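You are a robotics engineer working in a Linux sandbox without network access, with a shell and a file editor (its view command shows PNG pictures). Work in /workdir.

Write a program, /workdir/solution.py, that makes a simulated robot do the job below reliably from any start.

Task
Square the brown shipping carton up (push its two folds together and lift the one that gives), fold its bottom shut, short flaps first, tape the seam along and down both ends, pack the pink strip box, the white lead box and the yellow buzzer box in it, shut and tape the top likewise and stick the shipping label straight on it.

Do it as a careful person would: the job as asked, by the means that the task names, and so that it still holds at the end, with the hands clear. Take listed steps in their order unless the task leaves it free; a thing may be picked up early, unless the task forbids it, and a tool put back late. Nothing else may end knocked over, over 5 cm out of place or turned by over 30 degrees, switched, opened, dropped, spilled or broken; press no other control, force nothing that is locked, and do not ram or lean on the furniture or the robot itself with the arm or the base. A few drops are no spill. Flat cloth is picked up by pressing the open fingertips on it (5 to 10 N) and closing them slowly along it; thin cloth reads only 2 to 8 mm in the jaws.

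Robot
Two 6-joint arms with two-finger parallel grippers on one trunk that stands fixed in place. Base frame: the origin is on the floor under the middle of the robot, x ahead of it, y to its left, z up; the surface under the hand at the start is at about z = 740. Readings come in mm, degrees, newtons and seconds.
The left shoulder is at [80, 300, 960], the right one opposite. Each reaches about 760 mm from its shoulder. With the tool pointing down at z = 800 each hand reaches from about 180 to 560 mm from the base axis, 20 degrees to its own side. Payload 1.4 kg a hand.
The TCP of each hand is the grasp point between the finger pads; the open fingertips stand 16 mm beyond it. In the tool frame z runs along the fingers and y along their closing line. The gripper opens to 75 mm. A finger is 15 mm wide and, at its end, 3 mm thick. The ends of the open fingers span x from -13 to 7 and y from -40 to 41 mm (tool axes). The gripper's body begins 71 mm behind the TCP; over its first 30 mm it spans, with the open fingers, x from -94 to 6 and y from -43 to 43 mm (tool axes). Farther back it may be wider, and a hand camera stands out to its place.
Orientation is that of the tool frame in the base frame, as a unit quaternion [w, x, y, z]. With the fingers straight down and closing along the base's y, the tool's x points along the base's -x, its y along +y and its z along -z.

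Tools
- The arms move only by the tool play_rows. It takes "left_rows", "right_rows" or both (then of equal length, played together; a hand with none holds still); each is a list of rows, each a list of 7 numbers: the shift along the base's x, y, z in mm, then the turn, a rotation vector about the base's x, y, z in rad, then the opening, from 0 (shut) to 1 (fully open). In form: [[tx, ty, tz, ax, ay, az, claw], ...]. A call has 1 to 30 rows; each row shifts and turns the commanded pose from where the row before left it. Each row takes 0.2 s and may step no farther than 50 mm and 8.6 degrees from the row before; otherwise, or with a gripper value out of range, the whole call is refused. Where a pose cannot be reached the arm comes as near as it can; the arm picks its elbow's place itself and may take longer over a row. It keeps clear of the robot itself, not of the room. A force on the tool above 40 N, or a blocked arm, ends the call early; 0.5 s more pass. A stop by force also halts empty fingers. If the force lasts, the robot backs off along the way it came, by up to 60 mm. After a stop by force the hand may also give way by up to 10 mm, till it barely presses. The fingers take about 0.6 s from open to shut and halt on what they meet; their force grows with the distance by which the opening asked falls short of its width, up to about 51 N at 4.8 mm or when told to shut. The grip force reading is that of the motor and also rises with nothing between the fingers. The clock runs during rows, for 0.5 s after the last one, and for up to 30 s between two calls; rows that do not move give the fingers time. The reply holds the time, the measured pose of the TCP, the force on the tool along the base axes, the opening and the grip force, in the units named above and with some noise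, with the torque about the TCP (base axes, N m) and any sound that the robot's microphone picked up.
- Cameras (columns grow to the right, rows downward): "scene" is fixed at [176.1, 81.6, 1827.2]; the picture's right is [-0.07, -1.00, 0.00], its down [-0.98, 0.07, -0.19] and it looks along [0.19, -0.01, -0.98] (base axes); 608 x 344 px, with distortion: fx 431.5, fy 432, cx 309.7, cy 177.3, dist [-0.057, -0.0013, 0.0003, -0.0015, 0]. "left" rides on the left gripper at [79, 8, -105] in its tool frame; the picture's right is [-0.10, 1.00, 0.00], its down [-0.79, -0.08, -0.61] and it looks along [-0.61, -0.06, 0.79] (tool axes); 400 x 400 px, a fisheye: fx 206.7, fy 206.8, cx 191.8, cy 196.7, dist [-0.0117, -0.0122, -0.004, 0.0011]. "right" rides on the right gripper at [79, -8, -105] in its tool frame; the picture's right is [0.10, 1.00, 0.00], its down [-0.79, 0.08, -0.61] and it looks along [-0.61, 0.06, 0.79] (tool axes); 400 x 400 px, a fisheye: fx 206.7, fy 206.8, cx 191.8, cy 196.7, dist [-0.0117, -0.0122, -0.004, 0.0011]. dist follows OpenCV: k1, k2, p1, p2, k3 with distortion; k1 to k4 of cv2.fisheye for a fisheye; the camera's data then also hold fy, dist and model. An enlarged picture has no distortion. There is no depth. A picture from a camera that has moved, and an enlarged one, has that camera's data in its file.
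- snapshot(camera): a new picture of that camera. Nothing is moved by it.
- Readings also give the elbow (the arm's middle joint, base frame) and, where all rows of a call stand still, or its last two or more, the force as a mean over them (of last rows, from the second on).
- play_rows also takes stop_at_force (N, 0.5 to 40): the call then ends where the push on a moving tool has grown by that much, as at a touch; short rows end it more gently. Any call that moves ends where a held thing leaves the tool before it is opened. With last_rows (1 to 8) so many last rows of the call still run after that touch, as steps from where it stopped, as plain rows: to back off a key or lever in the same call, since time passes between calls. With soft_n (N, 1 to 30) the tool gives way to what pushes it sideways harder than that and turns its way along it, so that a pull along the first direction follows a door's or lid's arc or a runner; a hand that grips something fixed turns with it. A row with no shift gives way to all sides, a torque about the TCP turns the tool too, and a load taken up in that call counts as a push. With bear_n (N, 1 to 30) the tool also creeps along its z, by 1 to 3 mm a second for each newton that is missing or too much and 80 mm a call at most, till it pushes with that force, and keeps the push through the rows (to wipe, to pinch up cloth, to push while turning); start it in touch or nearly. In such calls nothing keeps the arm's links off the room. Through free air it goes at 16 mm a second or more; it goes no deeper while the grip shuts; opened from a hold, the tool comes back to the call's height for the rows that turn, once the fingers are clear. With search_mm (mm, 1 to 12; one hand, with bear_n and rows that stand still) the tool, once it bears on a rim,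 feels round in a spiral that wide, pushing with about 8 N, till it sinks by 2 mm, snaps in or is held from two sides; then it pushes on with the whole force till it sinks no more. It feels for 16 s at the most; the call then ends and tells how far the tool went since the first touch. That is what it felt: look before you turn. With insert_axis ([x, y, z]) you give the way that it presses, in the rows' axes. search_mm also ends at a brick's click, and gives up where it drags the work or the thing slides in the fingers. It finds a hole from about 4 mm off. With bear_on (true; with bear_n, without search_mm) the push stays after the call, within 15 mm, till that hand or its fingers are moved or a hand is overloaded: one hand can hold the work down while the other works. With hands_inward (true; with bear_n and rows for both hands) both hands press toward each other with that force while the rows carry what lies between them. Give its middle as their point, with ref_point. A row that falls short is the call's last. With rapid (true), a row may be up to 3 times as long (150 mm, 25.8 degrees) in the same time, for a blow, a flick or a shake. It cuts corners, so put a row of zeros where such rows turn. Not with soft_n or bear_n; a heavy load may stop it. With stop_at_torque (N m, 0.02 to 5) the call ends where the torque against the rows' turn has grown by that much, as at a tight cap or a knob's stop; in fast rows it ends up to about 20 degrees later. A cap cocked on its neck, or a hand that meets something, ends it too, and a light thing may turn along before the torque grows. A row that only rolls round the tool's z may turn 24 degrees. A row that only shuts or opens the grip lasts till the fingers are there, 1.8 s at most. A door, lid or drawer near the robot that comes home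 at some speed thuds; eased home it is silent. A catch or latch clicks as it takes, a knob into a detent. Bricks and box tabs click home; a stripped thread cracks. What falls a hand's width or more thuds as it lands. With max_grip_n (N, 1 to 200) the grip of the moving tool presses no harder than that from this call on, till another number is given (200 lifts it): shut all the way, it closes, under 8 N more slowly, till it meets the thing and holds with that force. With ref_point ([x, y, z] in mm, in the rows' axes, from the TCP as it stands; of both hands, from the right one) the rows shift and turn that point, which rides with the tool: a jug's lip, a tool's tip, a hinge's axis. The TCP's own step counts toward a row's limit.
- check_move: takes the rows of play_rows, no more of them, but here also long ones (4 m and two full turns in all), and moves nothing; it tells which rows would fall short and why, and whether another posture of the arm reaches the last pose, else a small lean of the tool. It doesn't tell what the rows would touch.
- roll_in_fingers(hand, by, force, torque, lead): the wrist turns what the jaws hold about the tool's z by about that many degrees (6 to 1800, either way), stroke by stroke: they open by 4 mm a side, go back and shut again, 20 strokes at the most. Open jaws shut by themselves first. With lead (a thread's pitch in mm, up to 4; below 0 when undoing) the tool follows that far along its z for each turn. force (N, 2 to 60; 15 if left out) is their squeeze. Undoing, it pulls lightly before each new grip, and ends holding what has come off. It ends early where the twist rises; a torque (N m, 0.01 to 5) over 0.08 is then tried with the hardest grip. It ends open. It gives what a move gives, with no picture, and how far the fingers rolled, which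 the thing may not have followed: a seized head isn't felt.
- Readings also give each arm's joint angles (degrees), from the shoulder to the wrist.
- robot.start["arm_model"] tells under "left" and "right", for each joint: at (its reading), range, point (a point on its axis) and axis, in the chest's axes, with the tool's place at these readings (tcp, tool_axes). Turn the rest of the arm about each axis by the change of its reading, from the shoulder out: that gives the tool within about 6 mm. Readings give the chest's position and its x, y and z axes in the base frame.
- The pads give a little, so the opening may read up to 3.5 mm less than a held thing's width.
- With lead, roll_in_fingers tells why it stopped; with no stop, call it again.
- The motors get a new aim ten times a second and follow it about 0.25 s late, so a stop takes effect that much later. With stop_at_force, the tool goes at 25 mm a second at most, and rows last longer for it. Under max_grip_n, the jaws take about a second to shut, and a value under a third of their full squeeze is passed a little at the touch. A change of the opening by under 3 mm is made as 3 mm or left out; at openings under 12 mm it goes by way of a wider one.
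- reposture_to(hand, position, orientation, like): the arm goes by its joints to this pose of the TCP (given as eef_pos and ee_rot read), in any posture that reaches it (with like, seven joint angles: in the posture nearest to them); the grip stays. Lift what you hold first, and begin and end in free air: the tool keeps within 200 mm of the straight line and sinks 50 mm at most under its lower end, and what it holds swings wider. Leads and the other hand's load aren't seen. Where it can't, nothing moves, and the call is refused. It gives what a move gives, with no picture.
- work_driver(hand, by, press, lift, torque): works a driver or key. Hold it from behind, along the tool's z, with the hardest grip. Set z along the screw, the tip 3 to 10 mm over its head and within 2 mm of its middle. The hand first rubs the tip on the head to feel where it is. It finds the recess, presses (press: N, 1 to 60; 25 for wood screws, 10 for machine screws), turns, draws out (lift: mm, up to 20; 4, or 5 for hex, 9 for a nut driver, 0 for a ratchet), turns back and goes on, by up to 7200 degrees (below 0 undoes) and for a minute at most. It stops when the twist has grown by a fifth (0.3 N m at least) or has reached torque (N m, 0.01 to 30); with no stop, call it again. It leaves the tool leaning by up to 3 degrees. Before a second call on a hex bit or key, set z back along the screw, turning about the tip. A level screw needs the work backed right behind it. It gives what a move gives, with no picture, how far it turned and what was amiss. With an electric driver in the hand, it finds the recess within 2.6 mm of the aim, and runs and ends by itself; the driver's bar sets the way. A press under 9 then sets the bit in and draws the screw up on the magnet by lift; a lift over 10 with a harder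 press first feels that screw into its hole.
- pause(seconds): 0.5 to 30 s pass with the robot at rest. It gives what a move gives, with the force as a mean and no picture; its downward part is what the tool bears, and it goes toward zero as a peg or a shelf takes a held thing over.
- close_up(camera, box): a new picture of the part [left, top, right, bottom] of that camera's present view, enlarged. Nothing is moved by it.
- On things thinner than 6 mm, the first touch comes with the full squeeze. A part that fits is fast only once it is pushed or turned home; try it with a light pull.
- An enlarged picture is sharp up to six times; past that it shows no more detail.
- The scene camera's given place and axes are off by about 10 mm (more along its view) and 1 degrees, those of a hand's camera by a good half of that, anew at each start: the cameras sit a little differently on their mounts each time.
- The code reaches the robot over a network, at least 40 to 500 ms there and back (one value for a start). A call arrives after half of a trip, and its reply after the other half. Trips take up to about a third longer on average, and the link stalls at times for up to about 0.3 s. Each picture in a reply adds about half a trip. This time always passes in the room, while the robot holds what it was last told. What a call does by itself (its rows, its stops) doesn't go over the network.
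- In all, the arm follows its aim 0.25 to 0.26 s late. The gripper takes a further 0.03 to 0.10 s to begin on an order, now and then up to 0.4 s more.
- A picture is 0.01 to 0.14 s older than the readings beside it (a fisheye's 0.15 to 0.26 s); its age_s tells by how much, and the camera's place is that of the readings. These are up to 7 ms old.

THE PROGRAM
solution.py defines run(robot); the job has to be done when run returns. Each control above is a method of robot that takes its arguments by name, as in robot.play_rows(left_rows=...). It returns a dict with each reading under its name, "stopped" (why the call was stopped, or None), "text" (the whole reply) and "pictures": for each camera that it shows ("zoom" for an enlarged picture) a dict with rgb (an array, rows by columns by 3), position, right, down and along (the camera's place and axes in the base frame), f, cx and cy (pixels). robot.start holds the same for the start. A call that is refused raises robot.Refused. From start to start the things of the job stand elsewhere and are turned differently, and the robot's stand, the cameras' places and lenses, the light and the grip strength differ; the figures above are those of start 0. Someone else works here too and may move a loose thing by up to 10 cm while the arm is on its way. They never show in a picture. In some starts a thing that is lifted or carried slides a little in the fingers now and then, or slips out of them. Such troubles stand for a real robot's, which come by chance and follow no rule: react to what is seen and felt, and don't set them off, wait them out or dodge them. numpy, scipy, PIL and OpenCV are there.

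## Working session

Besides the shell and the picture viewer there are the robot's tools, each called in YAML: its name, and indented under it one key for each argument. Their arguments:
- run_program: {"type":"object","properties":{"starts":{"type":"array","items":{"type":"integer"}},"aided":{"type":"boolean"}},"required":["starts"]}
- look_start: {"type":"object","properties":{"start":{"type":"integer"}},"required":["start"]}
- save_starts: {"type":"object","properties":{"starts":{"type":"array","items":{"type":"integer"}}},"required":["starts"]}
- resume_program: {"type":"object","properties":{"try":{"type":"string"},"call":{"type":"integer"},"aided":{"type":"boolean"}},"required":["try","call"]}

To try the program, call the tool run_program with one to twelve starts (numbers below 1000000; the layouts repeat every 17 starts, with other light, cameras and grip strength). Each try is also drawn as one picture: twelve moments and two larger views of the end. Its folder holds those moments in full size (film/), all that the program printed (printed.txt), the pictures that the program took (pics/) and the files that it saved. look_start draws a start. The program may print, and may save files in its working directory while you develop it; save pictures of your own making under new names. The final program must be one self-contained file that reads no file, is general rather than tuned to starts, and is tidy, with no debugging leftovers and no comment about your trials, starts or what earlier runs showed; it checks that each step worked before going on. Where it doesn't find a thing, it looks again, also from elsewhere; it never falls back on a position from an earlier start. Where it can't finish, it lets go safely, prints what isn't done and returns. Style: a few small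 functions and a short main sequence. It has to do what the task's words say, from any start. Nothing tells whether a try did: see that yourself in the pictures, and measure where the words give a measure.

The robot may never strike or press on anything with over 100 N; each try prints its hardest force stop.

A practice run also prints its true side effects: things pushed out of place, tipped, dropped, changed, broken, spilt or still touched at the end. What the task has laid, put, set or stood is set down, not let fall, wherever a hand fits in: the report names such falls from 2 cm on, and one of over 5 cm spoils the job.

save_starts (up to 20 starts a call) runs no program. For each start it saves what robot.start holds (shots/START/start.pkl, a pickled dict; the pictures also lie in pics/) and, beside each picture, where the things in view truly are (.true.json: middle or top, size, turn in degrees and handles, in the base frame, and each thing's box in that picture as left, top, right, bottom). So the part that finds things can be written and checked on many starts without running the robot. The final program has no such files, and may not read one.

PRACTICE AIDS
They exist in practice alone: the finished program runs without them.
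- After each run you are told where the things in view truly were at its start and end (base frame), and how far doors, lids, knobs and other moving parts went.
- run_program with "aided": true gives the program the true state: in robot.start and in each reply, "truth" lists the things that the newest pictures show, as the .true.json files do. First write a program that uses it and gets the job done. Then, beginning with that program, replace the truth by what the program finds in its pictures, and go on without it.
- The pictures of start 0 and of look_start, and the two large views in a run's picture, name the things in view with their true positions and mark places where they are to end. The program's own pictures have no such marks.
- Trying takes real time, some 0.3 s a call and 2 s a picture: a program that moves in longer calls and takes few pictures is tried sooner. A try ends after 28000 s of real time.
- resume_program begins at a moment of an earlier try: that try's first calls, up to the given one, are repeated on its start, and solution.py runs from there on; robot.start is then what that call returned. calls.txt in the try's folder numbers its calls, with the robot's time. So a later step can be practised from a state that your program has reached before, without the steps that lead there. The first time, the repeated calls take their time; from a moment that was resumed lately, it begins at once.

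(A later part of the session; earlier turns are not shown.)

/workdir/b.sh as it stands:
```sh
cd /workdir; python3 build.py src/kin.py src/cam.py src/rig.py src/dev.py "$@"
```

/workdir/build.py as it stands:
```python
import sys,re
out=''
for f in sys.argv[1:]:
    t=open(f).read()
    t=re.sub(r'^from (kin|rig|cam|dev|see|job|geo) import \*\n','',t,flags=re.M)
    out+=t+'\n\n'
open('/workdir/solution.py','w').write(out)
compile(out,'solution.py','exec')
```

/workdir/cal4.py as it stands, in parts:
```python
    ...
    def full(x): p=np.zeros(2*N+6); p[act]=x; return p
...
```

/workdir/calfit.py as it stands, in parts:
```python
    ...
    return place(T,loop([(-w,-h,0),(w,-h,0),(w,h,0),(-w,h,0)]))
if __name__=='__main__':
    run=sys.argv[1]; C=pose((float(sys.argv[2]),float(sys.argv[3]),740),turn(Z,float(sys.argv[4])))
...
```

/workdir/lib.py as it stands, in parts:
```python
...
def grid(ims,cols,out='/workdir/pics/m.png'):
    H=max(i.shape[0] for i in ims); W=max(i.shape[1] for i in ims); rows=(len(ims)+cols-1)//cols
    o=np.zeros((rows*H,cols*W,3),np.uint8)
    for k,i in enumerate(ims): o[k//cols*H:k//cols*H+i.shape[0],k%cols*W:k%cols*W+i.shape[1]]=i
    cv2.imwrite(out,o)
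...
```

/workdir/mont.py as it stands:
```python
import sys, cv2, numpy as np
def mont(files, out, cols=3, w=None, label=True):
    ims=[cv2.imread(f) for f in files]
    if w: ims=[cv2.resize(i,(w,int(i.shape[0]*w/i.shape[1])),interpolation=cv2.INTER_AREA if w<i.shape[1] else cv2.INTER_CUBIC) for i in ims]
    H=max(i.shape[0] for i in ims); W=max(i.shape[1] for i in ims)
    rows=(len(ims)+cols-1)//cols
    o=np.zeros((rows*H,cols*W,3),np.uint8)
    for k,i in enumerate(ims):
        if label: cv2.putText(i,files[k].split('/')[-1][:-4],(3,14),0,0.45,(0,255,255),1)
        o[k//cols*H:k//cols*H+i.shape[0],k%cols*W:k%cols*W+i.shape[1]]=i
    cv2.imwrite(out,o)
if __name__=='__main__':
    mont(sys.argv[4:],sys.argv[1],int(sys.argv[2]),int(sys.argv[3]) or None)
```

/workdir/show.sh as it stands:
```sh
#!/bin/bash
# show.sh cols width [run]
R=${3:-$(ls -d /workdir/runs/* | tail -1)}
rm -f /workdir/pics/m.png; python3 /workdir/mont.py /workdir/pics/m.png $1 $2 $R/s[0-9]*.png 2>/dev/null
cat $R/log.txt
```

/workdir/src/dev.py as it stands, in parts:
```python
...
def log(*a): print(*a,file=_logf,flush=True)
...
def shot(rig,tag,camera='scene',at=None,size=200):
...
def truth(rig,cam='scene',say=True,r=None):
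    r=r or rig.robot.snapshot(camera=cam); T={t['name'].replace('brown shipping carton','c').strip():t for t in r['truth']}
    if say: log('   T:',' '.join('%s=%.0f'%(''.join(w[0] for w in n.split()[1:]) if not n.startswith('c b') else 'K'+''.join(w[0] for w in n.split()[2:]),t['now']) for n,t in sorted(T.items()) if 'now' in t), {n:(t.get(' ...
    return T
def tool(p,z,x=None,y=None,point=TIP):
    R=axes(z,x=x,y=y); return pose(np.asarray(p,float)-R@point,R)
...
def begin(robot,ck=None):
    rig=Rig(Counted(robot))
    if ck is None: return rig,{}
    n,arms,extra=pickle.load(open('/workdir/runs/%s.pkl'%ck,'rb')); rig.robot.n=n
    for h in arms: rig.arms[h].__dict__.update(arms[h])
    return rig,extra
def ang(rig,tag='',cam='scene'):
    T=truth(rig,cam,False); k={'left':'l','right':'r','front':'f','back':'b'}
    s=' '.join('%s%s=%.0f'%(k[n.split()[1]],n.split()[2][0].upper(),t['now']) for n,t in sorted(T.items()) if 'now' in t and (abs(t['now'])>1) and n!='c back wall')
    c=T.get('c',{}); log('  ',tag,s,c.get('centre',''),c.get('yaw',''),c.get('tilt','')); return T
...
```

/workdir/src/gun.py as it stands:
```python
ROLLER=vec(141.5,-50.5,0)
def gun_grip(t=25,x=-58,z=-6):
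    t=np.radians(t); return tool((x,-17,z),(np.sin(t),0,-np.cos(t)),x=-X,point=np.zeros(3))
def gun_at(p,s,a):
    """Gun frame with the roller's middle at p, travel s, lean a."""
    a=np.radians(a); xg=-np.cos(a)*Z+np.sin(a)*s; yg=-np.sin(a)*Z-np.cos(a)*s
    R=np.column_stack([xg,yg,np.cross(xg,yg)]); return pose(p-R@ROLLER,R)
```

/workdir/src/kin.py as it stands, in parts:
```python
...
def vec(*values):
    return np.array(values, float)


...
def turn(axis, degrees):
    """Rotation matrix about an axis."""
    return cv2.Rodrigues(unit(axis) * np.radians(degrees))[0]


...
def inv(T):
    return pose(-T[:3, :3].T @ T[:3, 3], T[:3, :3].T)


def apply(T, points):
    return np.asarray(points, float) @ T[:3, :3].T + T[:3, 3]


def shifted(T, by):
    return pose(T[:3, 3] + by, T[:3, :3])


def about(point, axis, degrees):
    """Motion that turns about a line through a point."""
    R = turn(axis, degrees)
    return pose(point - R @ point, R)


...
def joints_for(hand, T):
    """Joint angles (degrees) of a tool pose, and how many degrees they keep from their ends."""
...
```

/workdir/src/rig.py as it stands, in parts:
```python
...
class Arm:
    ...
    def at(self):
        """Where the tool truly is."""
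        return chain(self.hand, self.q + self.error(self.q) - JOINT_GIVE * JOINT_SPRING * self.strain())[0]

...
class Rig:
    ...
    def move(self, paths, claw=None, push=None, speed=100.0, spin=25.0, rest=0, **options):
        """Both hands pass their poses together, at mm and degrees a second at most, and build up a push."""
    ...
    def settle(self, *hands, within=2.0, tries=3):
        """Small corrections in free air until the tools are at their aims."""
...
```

View /workdir/pics/m.png

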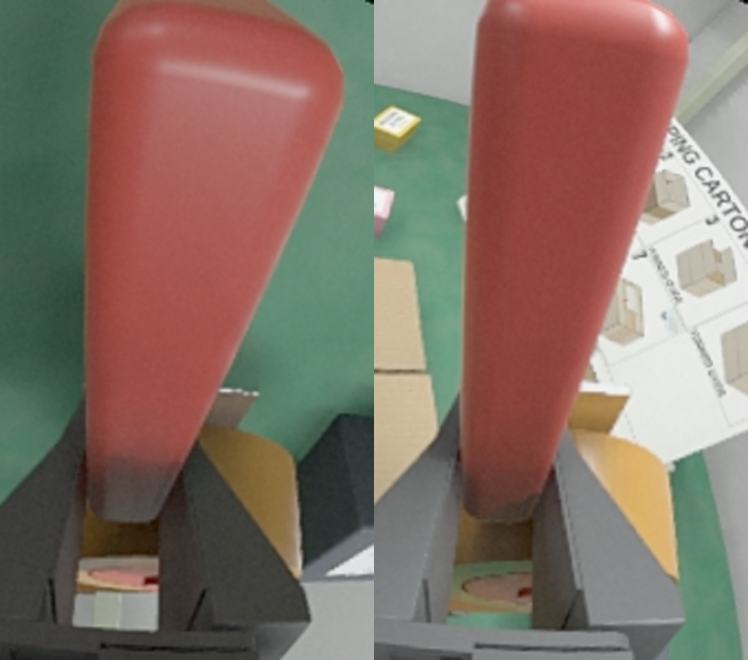

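```bash
cd /workdir && cat > src/e11.py <<'EOF'
def gunlog(rig,H,tag,cam='scene'):
    T=truth(rig,cam,False); g=T.get('red tape gun'); G=rig.arms['right'].at()@inv(H)
    log(tag,g and (g['centre'],g['yaw'],g['tilt']),'mine',G[:3,3],'roller',apply(G,ROLLER),'F',rig.arms['right'].force,[ (n,t) for n,t in T.items() if 'tape' in n and 'gun' not in n],[l for l in rig.reply['text'].split('\n') if 'sound' in l or 'hear' in l])
def run(robot):
    rig,ex=begin(robot,'031_start0/ck_held'); L,R=rig.arms['left'],rig.arms['right']
    H=shifted(gun_grip(),16*X); s=turn(Z,165)@X
    R.weight,R.weight_at,R.point=4.7,apply(inv(H),(10,-5,0)),apply(inv(H),ROLLER)
    rig.move({'left':tool((400,130,750),-Z-0.6*Y,x=Y)},push={'left':-12*Z})
    for k,(y,tilt,F,a0,d0,d1) in enumerate(((-150,3,20,-30,0,80),(-150,-3,12,0,80,0),(-225,3,15,-10,0,80))):
        p=vec(470,y,765 if y>-200 else 752)
        g=lambda d,z,a:about(p+d*s+z*Z,s,tilt)@gun_at(p+d*s+z*Z,s,a)@H
        rig.move({'right':g(d0,30,a0)}); rig.settle('right'); gunlog(rig,H,'above')
        rig.move({'right':g(d0,0,a0)},speed=25)
        rig.move({'right':g(d0,0,a0)},push={'right':-F*Z}); rig.robot.pause(seconds=2); gunlog(rig,H,'press')
        rig.move({'right':g(d1,0,a0)},speed=25); gunlog(rig,H,'rolled')
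        rig.move({'right':g(d1,40,a0)},push={'right':0*Z},speed=40); gunlog(rig,H,'lifted')
        shot(rig,'rolled',at=(450,-160,780),size=130)
    log(rig.reply['text'])
EOF
./b.sh src/gun.py src/e11.py
```

```text
(no output)
```

resume_program:
  try: "031_start0"
  call: 22
  aided: true

```text
start 0: the program ran to its end; ended at 85 s after 46 calls; force stops 0; side effects: ship carton left is still touched; tape gun is still touched; picture: runs/034_start0/film.png
truly, at the start (base frame, mm): pink strip box middle [420.0, 270.0, 758.0], turned 171.0 degrees; brown shipping carton inside top [348.0, 84.0, 818.0], turned -87.0 degrees; white lead box middle [317.0, 406.0, 759.0], turned -175.0 degrees; yellow buzzer box middle [477.0, 471.0, 757.0], turned 65.0 degrees; shipping label middle [613.0, -229.0, 815.0], turned -101.0 degrees; brown shipping carton back bottom flap middle [311.0, -68.0, 751.0], turned to 0.0 degrees (shut 90.0, open 0.0); brown shipping carton front bottom flap middle [303.0, 81.0, 742.0], turned to 0.0 degrees (shut 90.0, open 0.0); brown shipping carton left bottom flap middle [306.0, 117.0, 748.0], turned to 0.0 degrees (shut 90.0, open 0.0); brown shipping carton back wall middle [400.0, -64.0, 751.0], turned to 178.0 degrees (shut 90.0, open 0.0); brown shipping carton left wall middle [390.0, 121.0, 748.0], turned to 2.0 degrees (shut 90.0, open 0.0); brown shipping carton back top flap middle [489.0, -59.0, 751.0], turned to 0.0 degrees (shut 90.0, open 0.0); brown shipping carton front top flap middle [481.0, 91.0, 742.0], turned to 0.0 degrees (shut 90.0, open 0.0); brown shipping carton left top flap middle [475.0, 126.0, 748.0], turned to 0.0 degrees (shut 90.0, open 0.0)
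truly, at the end (base frame, mm): brown shipping carton middle [393.0, 85.0, 742.0], turned -87.0 degrees; pink strip box middle [420.0, 270.0, 758.0], turned 171.0 degrees; brown shipping carton inside top [348.0, 83.0, 818.0], turned -87.0 degrees; white lead box middle [317.0, 406.0, 759.0], turned -175.0 degrees; yellow buzzer box middle [477.0, 471.0, 757.0], turned 65.0 degrees; shipping label middle [613.0, -229.0, 815.0], turned -101.0 degrees; brown shipping carton left wall middle [391.0, 120.0, 748.0], turned to 2.0 degrees (shut 90.0, open 0.0); red tape gun middle [434.0, -204.0, 938.0], turned -51.0 degrees; brown shipping carton left bottom flap middle [306.0, 116.0, 748.0], turned to 0.0 degrees (shut 90.0, open 0.0); brown shipping carton front bottom flap middle [304.0, 80.0, 742.0], turned to 0.2 degrees (shut 90.0, open 0.0); brown shipping carton left top flap middle [476.0, 124.0, 748.0], turned to 0.0 degrees (shut 90.0, open 0.0); brown shipping carton front top flap middle [482.0, 89.0, 742.0], turned to 0.1 degrees (shut 90.0, open 0.0); brown shipping carton back wall middle [401.0, -65.0, 751.0], turned to 178.0 degrees (shut 90.0, open 0.0); brown shipping carton back bottom flap middle [312.0, -69.0, 751.0], turned to 0.0 degrees (shut 90.0, open 0.0); brown shipping carton back top flap middle [489.0, -60.0, 751.0], turned to 0.4 degrees (shut 90.0, open 0.0); label feeder middle [638.0, -234.0, 777.0], turned -101.0 degrees
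truly, parts that move: brown shipping carton back bottom flap turns from 90 (shut) to 0 (open) degrees: 0 at the start, 0 to 0 on the way, 0 at the end; brown shipping carton front bottom flap turns from 90 (shut) to 0 (open) degrees: 0 at the start, 0 to 0.2 on the way, 0.2 at the end; brown shipping carton left bottom flap turns from 90 (shut) to 0 (open) degrees: 0 at the start, 0 to 0 on the way, 0 at the end; brown shipping carton back wall turns from 90 (shut) to 0 (open) degrees: 178 at the start, 178 to 178 on the way, 178 at the end; brown shipping carton left wall turns from 90 (shut) to 0 (open) degrees: 2 at the start, 2 to 2 on the way, 2 at the end; brown shipping carton back top flap turns from 90 (shut) to 0 (open) degrees: 0 at the start, 0 to 0.6 on the way, 0.4 at the end; brown shipping carton front top flap turns from 90 (shut) to 0 (open) degrees: 0 at the start, 0 to 0.1 on the way, 0.1 at the end; brown shipping carton left top flap turns from 90 (shut) to 0 (open) degrees: 0 at the start, 0 to 0 on the way, 0 at the end
```

```bash
cd /workdir && ./show.sh 3 500 | cut -c1-170 | head -24
```

```text
UNREACHABLE right [ 428.5 -116.2 1002.7] (array([  4.4,   6.3, 131.1,  -5.8,  52.5, 119.2]), np.float64(-1.2043346436061881))
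above ([459.0, -135.0, 944.0], -27.0, 84) mine [ 447.4 -135.8  943. ] roller [ 471.8 -150.7  795.5] F [-3.2 -0.2 -4.2] [] []
press ([456.0, -134.0, 911.0], -25.0, 84) mine [ 447.2 -134.6  913.9] roller [ 474.8 -148.1  766.9] F [-0.7 -0.5 17.9] [] []
UNREACHABLE right [336.1 -98.4 940.1] (array([ 11.3,  -0.8, 159.3, -33.1,  44.5, 120.3]), np.float64(-2.322278520710185))
rolled ([381.0, -120.0, 906.0], -27.0, 81) mine [ 370.2 -117.9  909.4] roller [ 409.9 -142.6  766.6] F [ 2.6 -1.6 11.7] [] []
UNREACHABLE right [336.1 -98.4 946.8] (array([ 11.3,  -2.9, 158.7, -30.5,  44.5, 120.3]), np.float64(-2.322278520710185))
lifted ([387.0, -114.0, 955.0], -26.0, 83) mine [ 375.6 -115.7  953.6] roller [ 404.8 -135.2  807.5] F [ 0.9 -0.1 -5.8] [] []
UNREACHABLE right [ 411.6 -135.3  978.8] (array([  0.1,  10. , 132.1,   3.2,  61.9, 123.5]), np.float64(-5.453079442770431))
above ([451.0, -147.0, 934.0], -15.0, 90) mine [ 440.  -148.9  934.8] roller [ 403.1 -133.1  790. ] F [ 4.  -1.1 -5.6] [] []
UNREACHABLE right [ 424.1 -141.5  974.3] (array([ -1.1,  14.1, 128. ,   7.2,  64.2, 123.4]), np.float64(-5.390578286041432))
UNREACHABLE right [ 424.1 -141.5  948.6] (array([ -1.1,  18.2, 130.1,   1. ,  64.2, 123.4]), np.float64(-5.390578286041432))
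press ([456.0, -147.0, 911.0], -11.0, 90) mine [ 446.3 -148.9  911.6] roller [ 413.8 -132.   765.9] F [-0.1 -1.5 11.3] [] []
UNREACHABLE right [ 429.  -142.7  948.6] (array([ -1.3,  19.1, 128.8,   1.8,  64.3, 123. ]), np.float64(-4.9716134986282015))
rolled ([513.0, -162.0, 899.0], 165.0, 90) mine [ 502.3 -165.   898.2] roller [ 438.2 -138.9  764.8] F [-3.6  2.9  8.4] [] []
lifted ([530.0, -168.0, 948.0], -26.0, 90) mine [ 519.3 -171.5  946.5] roller [ 475.3 -152.   804.2] F [ 0.7  0.6 -5.1] [] []
above ([508.0, -224.0, 929.0], -47.0, 83) mine [ 495.2 -224.6  928.4] roller [ 468.1 -226.1  780.6] F [-4.   0.7 -4.1] [] []
press ([509.0, -223.0, 901.0], -45.0, 84) mine [ 497.8 -223.9  900.9] roller [ 472.1 -223.6  752.8] F [-0.7  0.5 13.1] [] []
rolled ([434.0, -204.0, 901.0], -42.0, 84) mine [ 423.2 -204.3  902.5] roller [ 401.5 -205.6  753.8] F [ 2.8 -2.3  8.7] [] []
lifted ([434.0, -204.0, 938.0], -51.0, 82) mine [ 422.3 -204.4  937.7] roller [ 396.1 -209.2  789.9] F [ 0.  -0.8 -6.1] [] []
time: 84.4
left_eef_pos: [362.9, 161.2, 761.9]
left_ee_rot: [0.116, 0.665, 0.706, -0.217]
left_wrist_force: [-2.1, 3.9, 24.2]
left_torque: [-0.02, -0.13, -0.09]
```

View /workdir/pics/m.png

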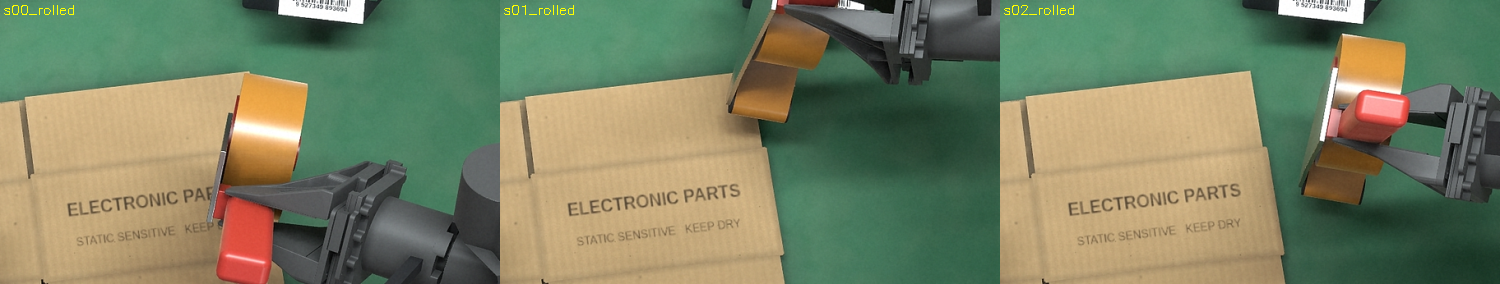

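```bash
cd /workdir && cat > src/e11.py <<'EOF'
def gunlog(rig,H,tag,cam='scene'):
    T=truth(rig,cam,False); g=T.get('red tape gun'); G=rig.arms['right'].at()@inv(H)
    log(tag,g and (g['centre'],g['yaw'],g['tilt']),'mine',G[:3,3],'roller',apply(G,ROLLER),'F',rig.arms['right'].force,[ (n,t) for n,t in T.items() if 'tape' in n and 'gun' not in n],[l for l in rig.reply['text'].split('\n') if 'sound' in l or 'hear' in l])
def run(robot):
    rig,ex=begin(robot,'031_start0/ck_held'); L,R=rig.arms['left'],rig.arms['right']
    H=shifted(gun_grip(),16*X); s=turn(Z,183)@X
    R.weight,R.weight_at,R.point=4.7,apply(inv(H),(10,-5,0)),apply(inv(H),ROLLER)
    rig.move({'left':tool((400,185,830),-Z-0.9*Y,x=Y)})
    rig.move({'left':tool((390,190,748),-Z-0.9*Y,x=Y)},push={'left':-8*Z})
    p=vec(420,123,763); a0=-25; tilt=0
    g=lambda d,z,a:about(p+d*s+z*Z,s,tilt)@gun_at(p+d*s+z*Z,s,a)@H
    log(joints_for('right',g(0,0,a0)),joints_for('right',g(90,0,a0)))
    rig.move({'right':g(0,30,a0)}); rig.settle('right'); gunlog(rig,H,'above'); ang(rig)
    rig.move({'right':g(0,0,a0)},speed=25)
    rig.move({'right':g(0,0,a0)},push={'right':-10*Z}); rig.robot.pause(seconds=2); gunlog(rig,H,'press')
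    rig.move({'right':g(100,0,a0)},speed=25); gunlog(rig,H,'rolled'); shot(rig,'rolled',at=(400,100,780),size=150)
    rig.move({'right':g(110,40,a0)},push={'right':0*Z},speed=40); gunlog(rig,H,'lifted')
    shot(rig,'lift',at=(400,100,780),size=150); shot(rig,'l','left')
EOF
./b.sh src/gun.py src/e11.py
```

```text
(no output)
```

resume_program:
  try: "031_start0"
  call: 22
  aided: true

```text
start 0: the program ran to its end; ended at 56 s after 21 calls; force stops 0; side effects: tape gun is still touched; picture: runs/035_start0/film.png
truly, at the start (base frame, mm): pink strip box middle [420.0, 270.0, 758.0], turned 171.0 degrees; brown shipping carton inside top [348.0, 84.0, 818.0], turned -87.0 degrees; white lead box middle [317.0, 406.0, 759.0], turned -175.0 degrees; yellow buzzer box middle [477.0, 471.0, 757.0], turned 65.0 degrees; shipping label middle [613.0, -229.0, 815.0], turned -101.0 degrees; brown shipping carton back bottom flap middle [311.0, -68.0, 751.0], turned to 0.0 degrees (shut 90.0, open 0.0); brown shipping carton front bottom flap middle [303.0, 81.0, 742.0], turned to 0.0 degrees (shut 90.0, open 0.0); brown shipping carton left bottom flap middle [306.0, 117.0, 748.0], turned to 0.0 degrees (shut 90.0, open 0.0); brown shipping carton back wall middle [400.0, -64.0, 751.0], turned to 178.0 degrees (shut 90.0, open 0.0); brown shipping carton left wall middle [390.0, 121.0, 748.0], turned to 2.0 degrees (shut 90.0, open 0.0); brown shipping carton back top flap middle [489.0, -59.0, 751.0], turned to 0.0 degrees (shut 90.0, open 0.0); brown shipping carton front top flap middle [481.0, 91.0, 742.0], turned to 0.0 degrees (shut 90.0, open 0.0); brown shipping carton left top flap middle [475.0, 126.0, 748.0], turned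 to 0.0 degrees (shut 90.0, open 0.0)
truly, at the end (base frame, mm): brown shipping carton middle [392.0, 86.0, 742.0], turned -87.0 degrees; pink strip box middle [420.0, 270.0, 758.0], turned 171.0 degrees; brown shipping carton inside top [348.0, 84.0, 818.0], turned -87.0 degrees; white lead box middle [317.0, 406.0, 759.0], turned -175.0 degrees; yellow buzzer box middle [477.0, 471.0, 757.0], turned 65.0 degrees; shipping label middle [613.0, -229.0, 815.0], turned -101.0 degrees; red tape gun middle [302.0, 122.0, 957.0], turned 1.0 degrees; brown shipping carton left wall middle [390.0, 121.0, 748.0], turned to 2.0 degrees (shut 90.0, open 0.0); brown shipping carton left bottom flap middle [306.0, 117.0, 748.0], turned to 0.0 degrees (shut 90.0, open 0.0); brown shipping carton front bottom flap middle [303.0, 81.0, 742.0], turned to 0.0 degrees (shut 90.0, open 0.0); brown shipping carton left top flap middle [475.0, 126.0, 748.0], turned to 0.3 degrees (shut 90.0, open 0.0); brown shipping carton front top flap middle [481.0, 91.0, 742.0], turned to 0.0 degrees (shut 90.0, open 0.0); brown shipping carton back wall middle [400.0, -64.0, 751.0], turned to 178.0 degrees (shut 90.0, open 0.0); brown shipping carton back bottom flap middle [311.0, -68.0, 751.0], turned to 0.0 degrees (shut 90.0, open 0.0); brown shipping carton back top flap middle [489.0, -59.0, 751.0], turned to 0.0 degrees (shut 90.0, open 0.0); leaflet middle [710.0, 144.0, 873.0], turned -80.0 degrees
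truly, parts that move: brown shipping carton back bottom flap turns from 90 (shut) to 0 (open) degrees: 0 at the start, 0 to 0 on the way, 0 at the end; brown shipping carton front bottom flap turns from 90 (shut) to 0 (open) degrees: 0 at the start, 0 to 0 on the way, 0 at the end; brown shipping carton left bottom flap turns from 90 (shut) to 0 (open) degrees: 0 at the start, 0 to 0 on the way, 0 at the end; brown shipping carton back wall turns from 90 (shut) to 0 (open) degrees: 178 at the start, 178 to 178 on the way, 178 at the end; brown shipping carton left wall turns from 90 (shut) to 0 (open) degrees: 2 at the start, 2 to 2 on the way, 2 at the end; brown shipping carton back top flap turns from 90 (shut) to 0 (open) degrees: 0 at the start, 0 to 0 on the way, 0 at the end; brown shipping carton front top flap turns from 90 (shut) to 0 (open) degrees: 0 at the start, 0 to 0 on the way, 0 at the end; brown shipping carton left top flap turns from 90 (shut) to 0 (open) degrees: 0 at the start, 0 to 0.4 on the way, 0.3 at the end
```

```bash
cd /workdir && ./show.sh 3 500 | cut -c1-170 | head -24
```

```text
(array([ 39.8,  31.5, 117.1, -29.4,  38.3, 133.7]), np.float64(-15.690346014551409)) (array([ 49.1,  21.4, 135.6, -40.7,  30. , 138.9]), np.float64(-20.90763705131522))
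UNREACHABLE right [372.6 126.5 973.5] (array([ 39.8,  27.1, 115.5, -23.3,  38.3, 133.7]), np.float64(-15.690346014551409))
above ([412.0, 127.0, 942.0], -1.0, 84) mine [405.6 123.4 940.9] roller [453.5 121.4 798.5] F [ 3.7  4.5 -7.4] [] []
    lW=2 [392.0, 86.0, 742.0] -87.0 0
UNREACHABLE right [372.6 126.5 968.5] (array([ 39.8,  27.8, 115.8, -24.4,  38.3, 133.7]), np.float64(-15.690346014551409))
UNREACHABLE right [372.6 126.5 943.5] (array([ 39.8,  31.5, 117.1, -29.4,  38.3, 133.7]), np.float64(-15.690346014551409))
press ([404.0, 124.0, 903.0], -1.0, 82) mine [396.8 122.1 905.8] roller [447.3 120.6 764.4] F [-1.1 -0.1  5.6] [] []
UNREACHABLE right [272.7 121.3 943.5] (array([ 50.3,  20.4, 137.4, -41.8,  28.9, 139.5]), np.float64(-21.545345943149783))
rolled ([312.0, 112.0, 896.0], -3.0, 79) mine [301.2 113.1 899.7] roller [367.4 105.8 765. ] F [3.  1.8 0.9] [] []
UNREACHABLE right [262.7 120.8 983.5] (array([ 51.6,  11.5, 136.5, -32.3,  27.7, 140.2]), np.float64(-22.19539324873159))
lifted ([302.0, 122.0, 957.0], 1.0, 82) mine [293.2 120.2 956.3] roller [358.4 118.7 820.9] F [ 0.5 -0.2 -6.7] [] []
```

View /workdir/pics/m.png

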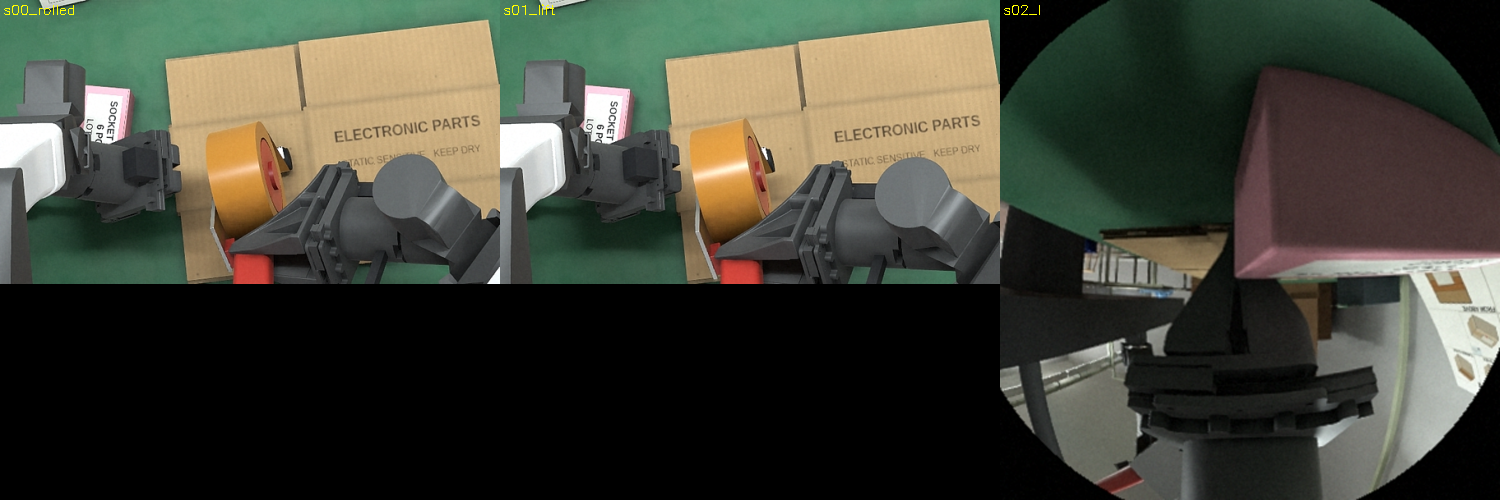

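```bash
cd /workdir && cat > layouts.py <<'EOF'
from lib import *
def layout(n):
    T={}
    for f in glob.glob('/workdir/shots/%d/pics/*.true.json'%n):
        for t in json.load(open(f))['things']: T[t['name']]=t
    return T
if __name__=='__main__':
  ims=[]; s=.27
  for n in range(17):
    T=layout(n); im=np.full((200,340,3),255,np.uint8); P=lambda p:(int(170-p[1]*s),int(225-p[0]*s))
    def rect(c,yaw,a0,a1,b0,b1,col):
        R=turn(Z,yaw); pts=[P(vec(*c[:2],0)+R@vec(a,b,0)) for a,b in ((a0,b0),(a1,b0),(a1,b1),(a0,b1))]; cv2.polylines(im,[np.array(pts)],True,col,1)
    for x in (200,400,600): cv2.line(im,P((x,-700)),P((x,700)),(225,225,225))
    for y in (-300,0,300): cv2.line(im,P((0,y)),P((900,y)),(225,225,225))
    for k,t in T.items():
        if k.endswith('inside'): rect(t['top'],t['yaw'],-110,260,44.5-127.5,44.5+127.5,(0,90,160))
        elif 'carton' not in k and 'size' in t:
            l,w=t['size'][:2]; rect(t['centre'],t['yaw'],-l/2,l/2,-w/2,w/2,{'p':(200,0,255),'w':(90,90,90),'y':(0,190,190),'r':(0,0,255),'s':(255,0,0)}.get(k[0],(0,120,0)))
    cv2.putText(im,str(n),(3,14),0,.5,(0,0,0)); cv2.rectangle(im,(0,0),(339,199),(0,0,0)); ims.append(im)
  grid(ims,4)
EOF
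python3 layouts.py
```

```text
(no output)
```

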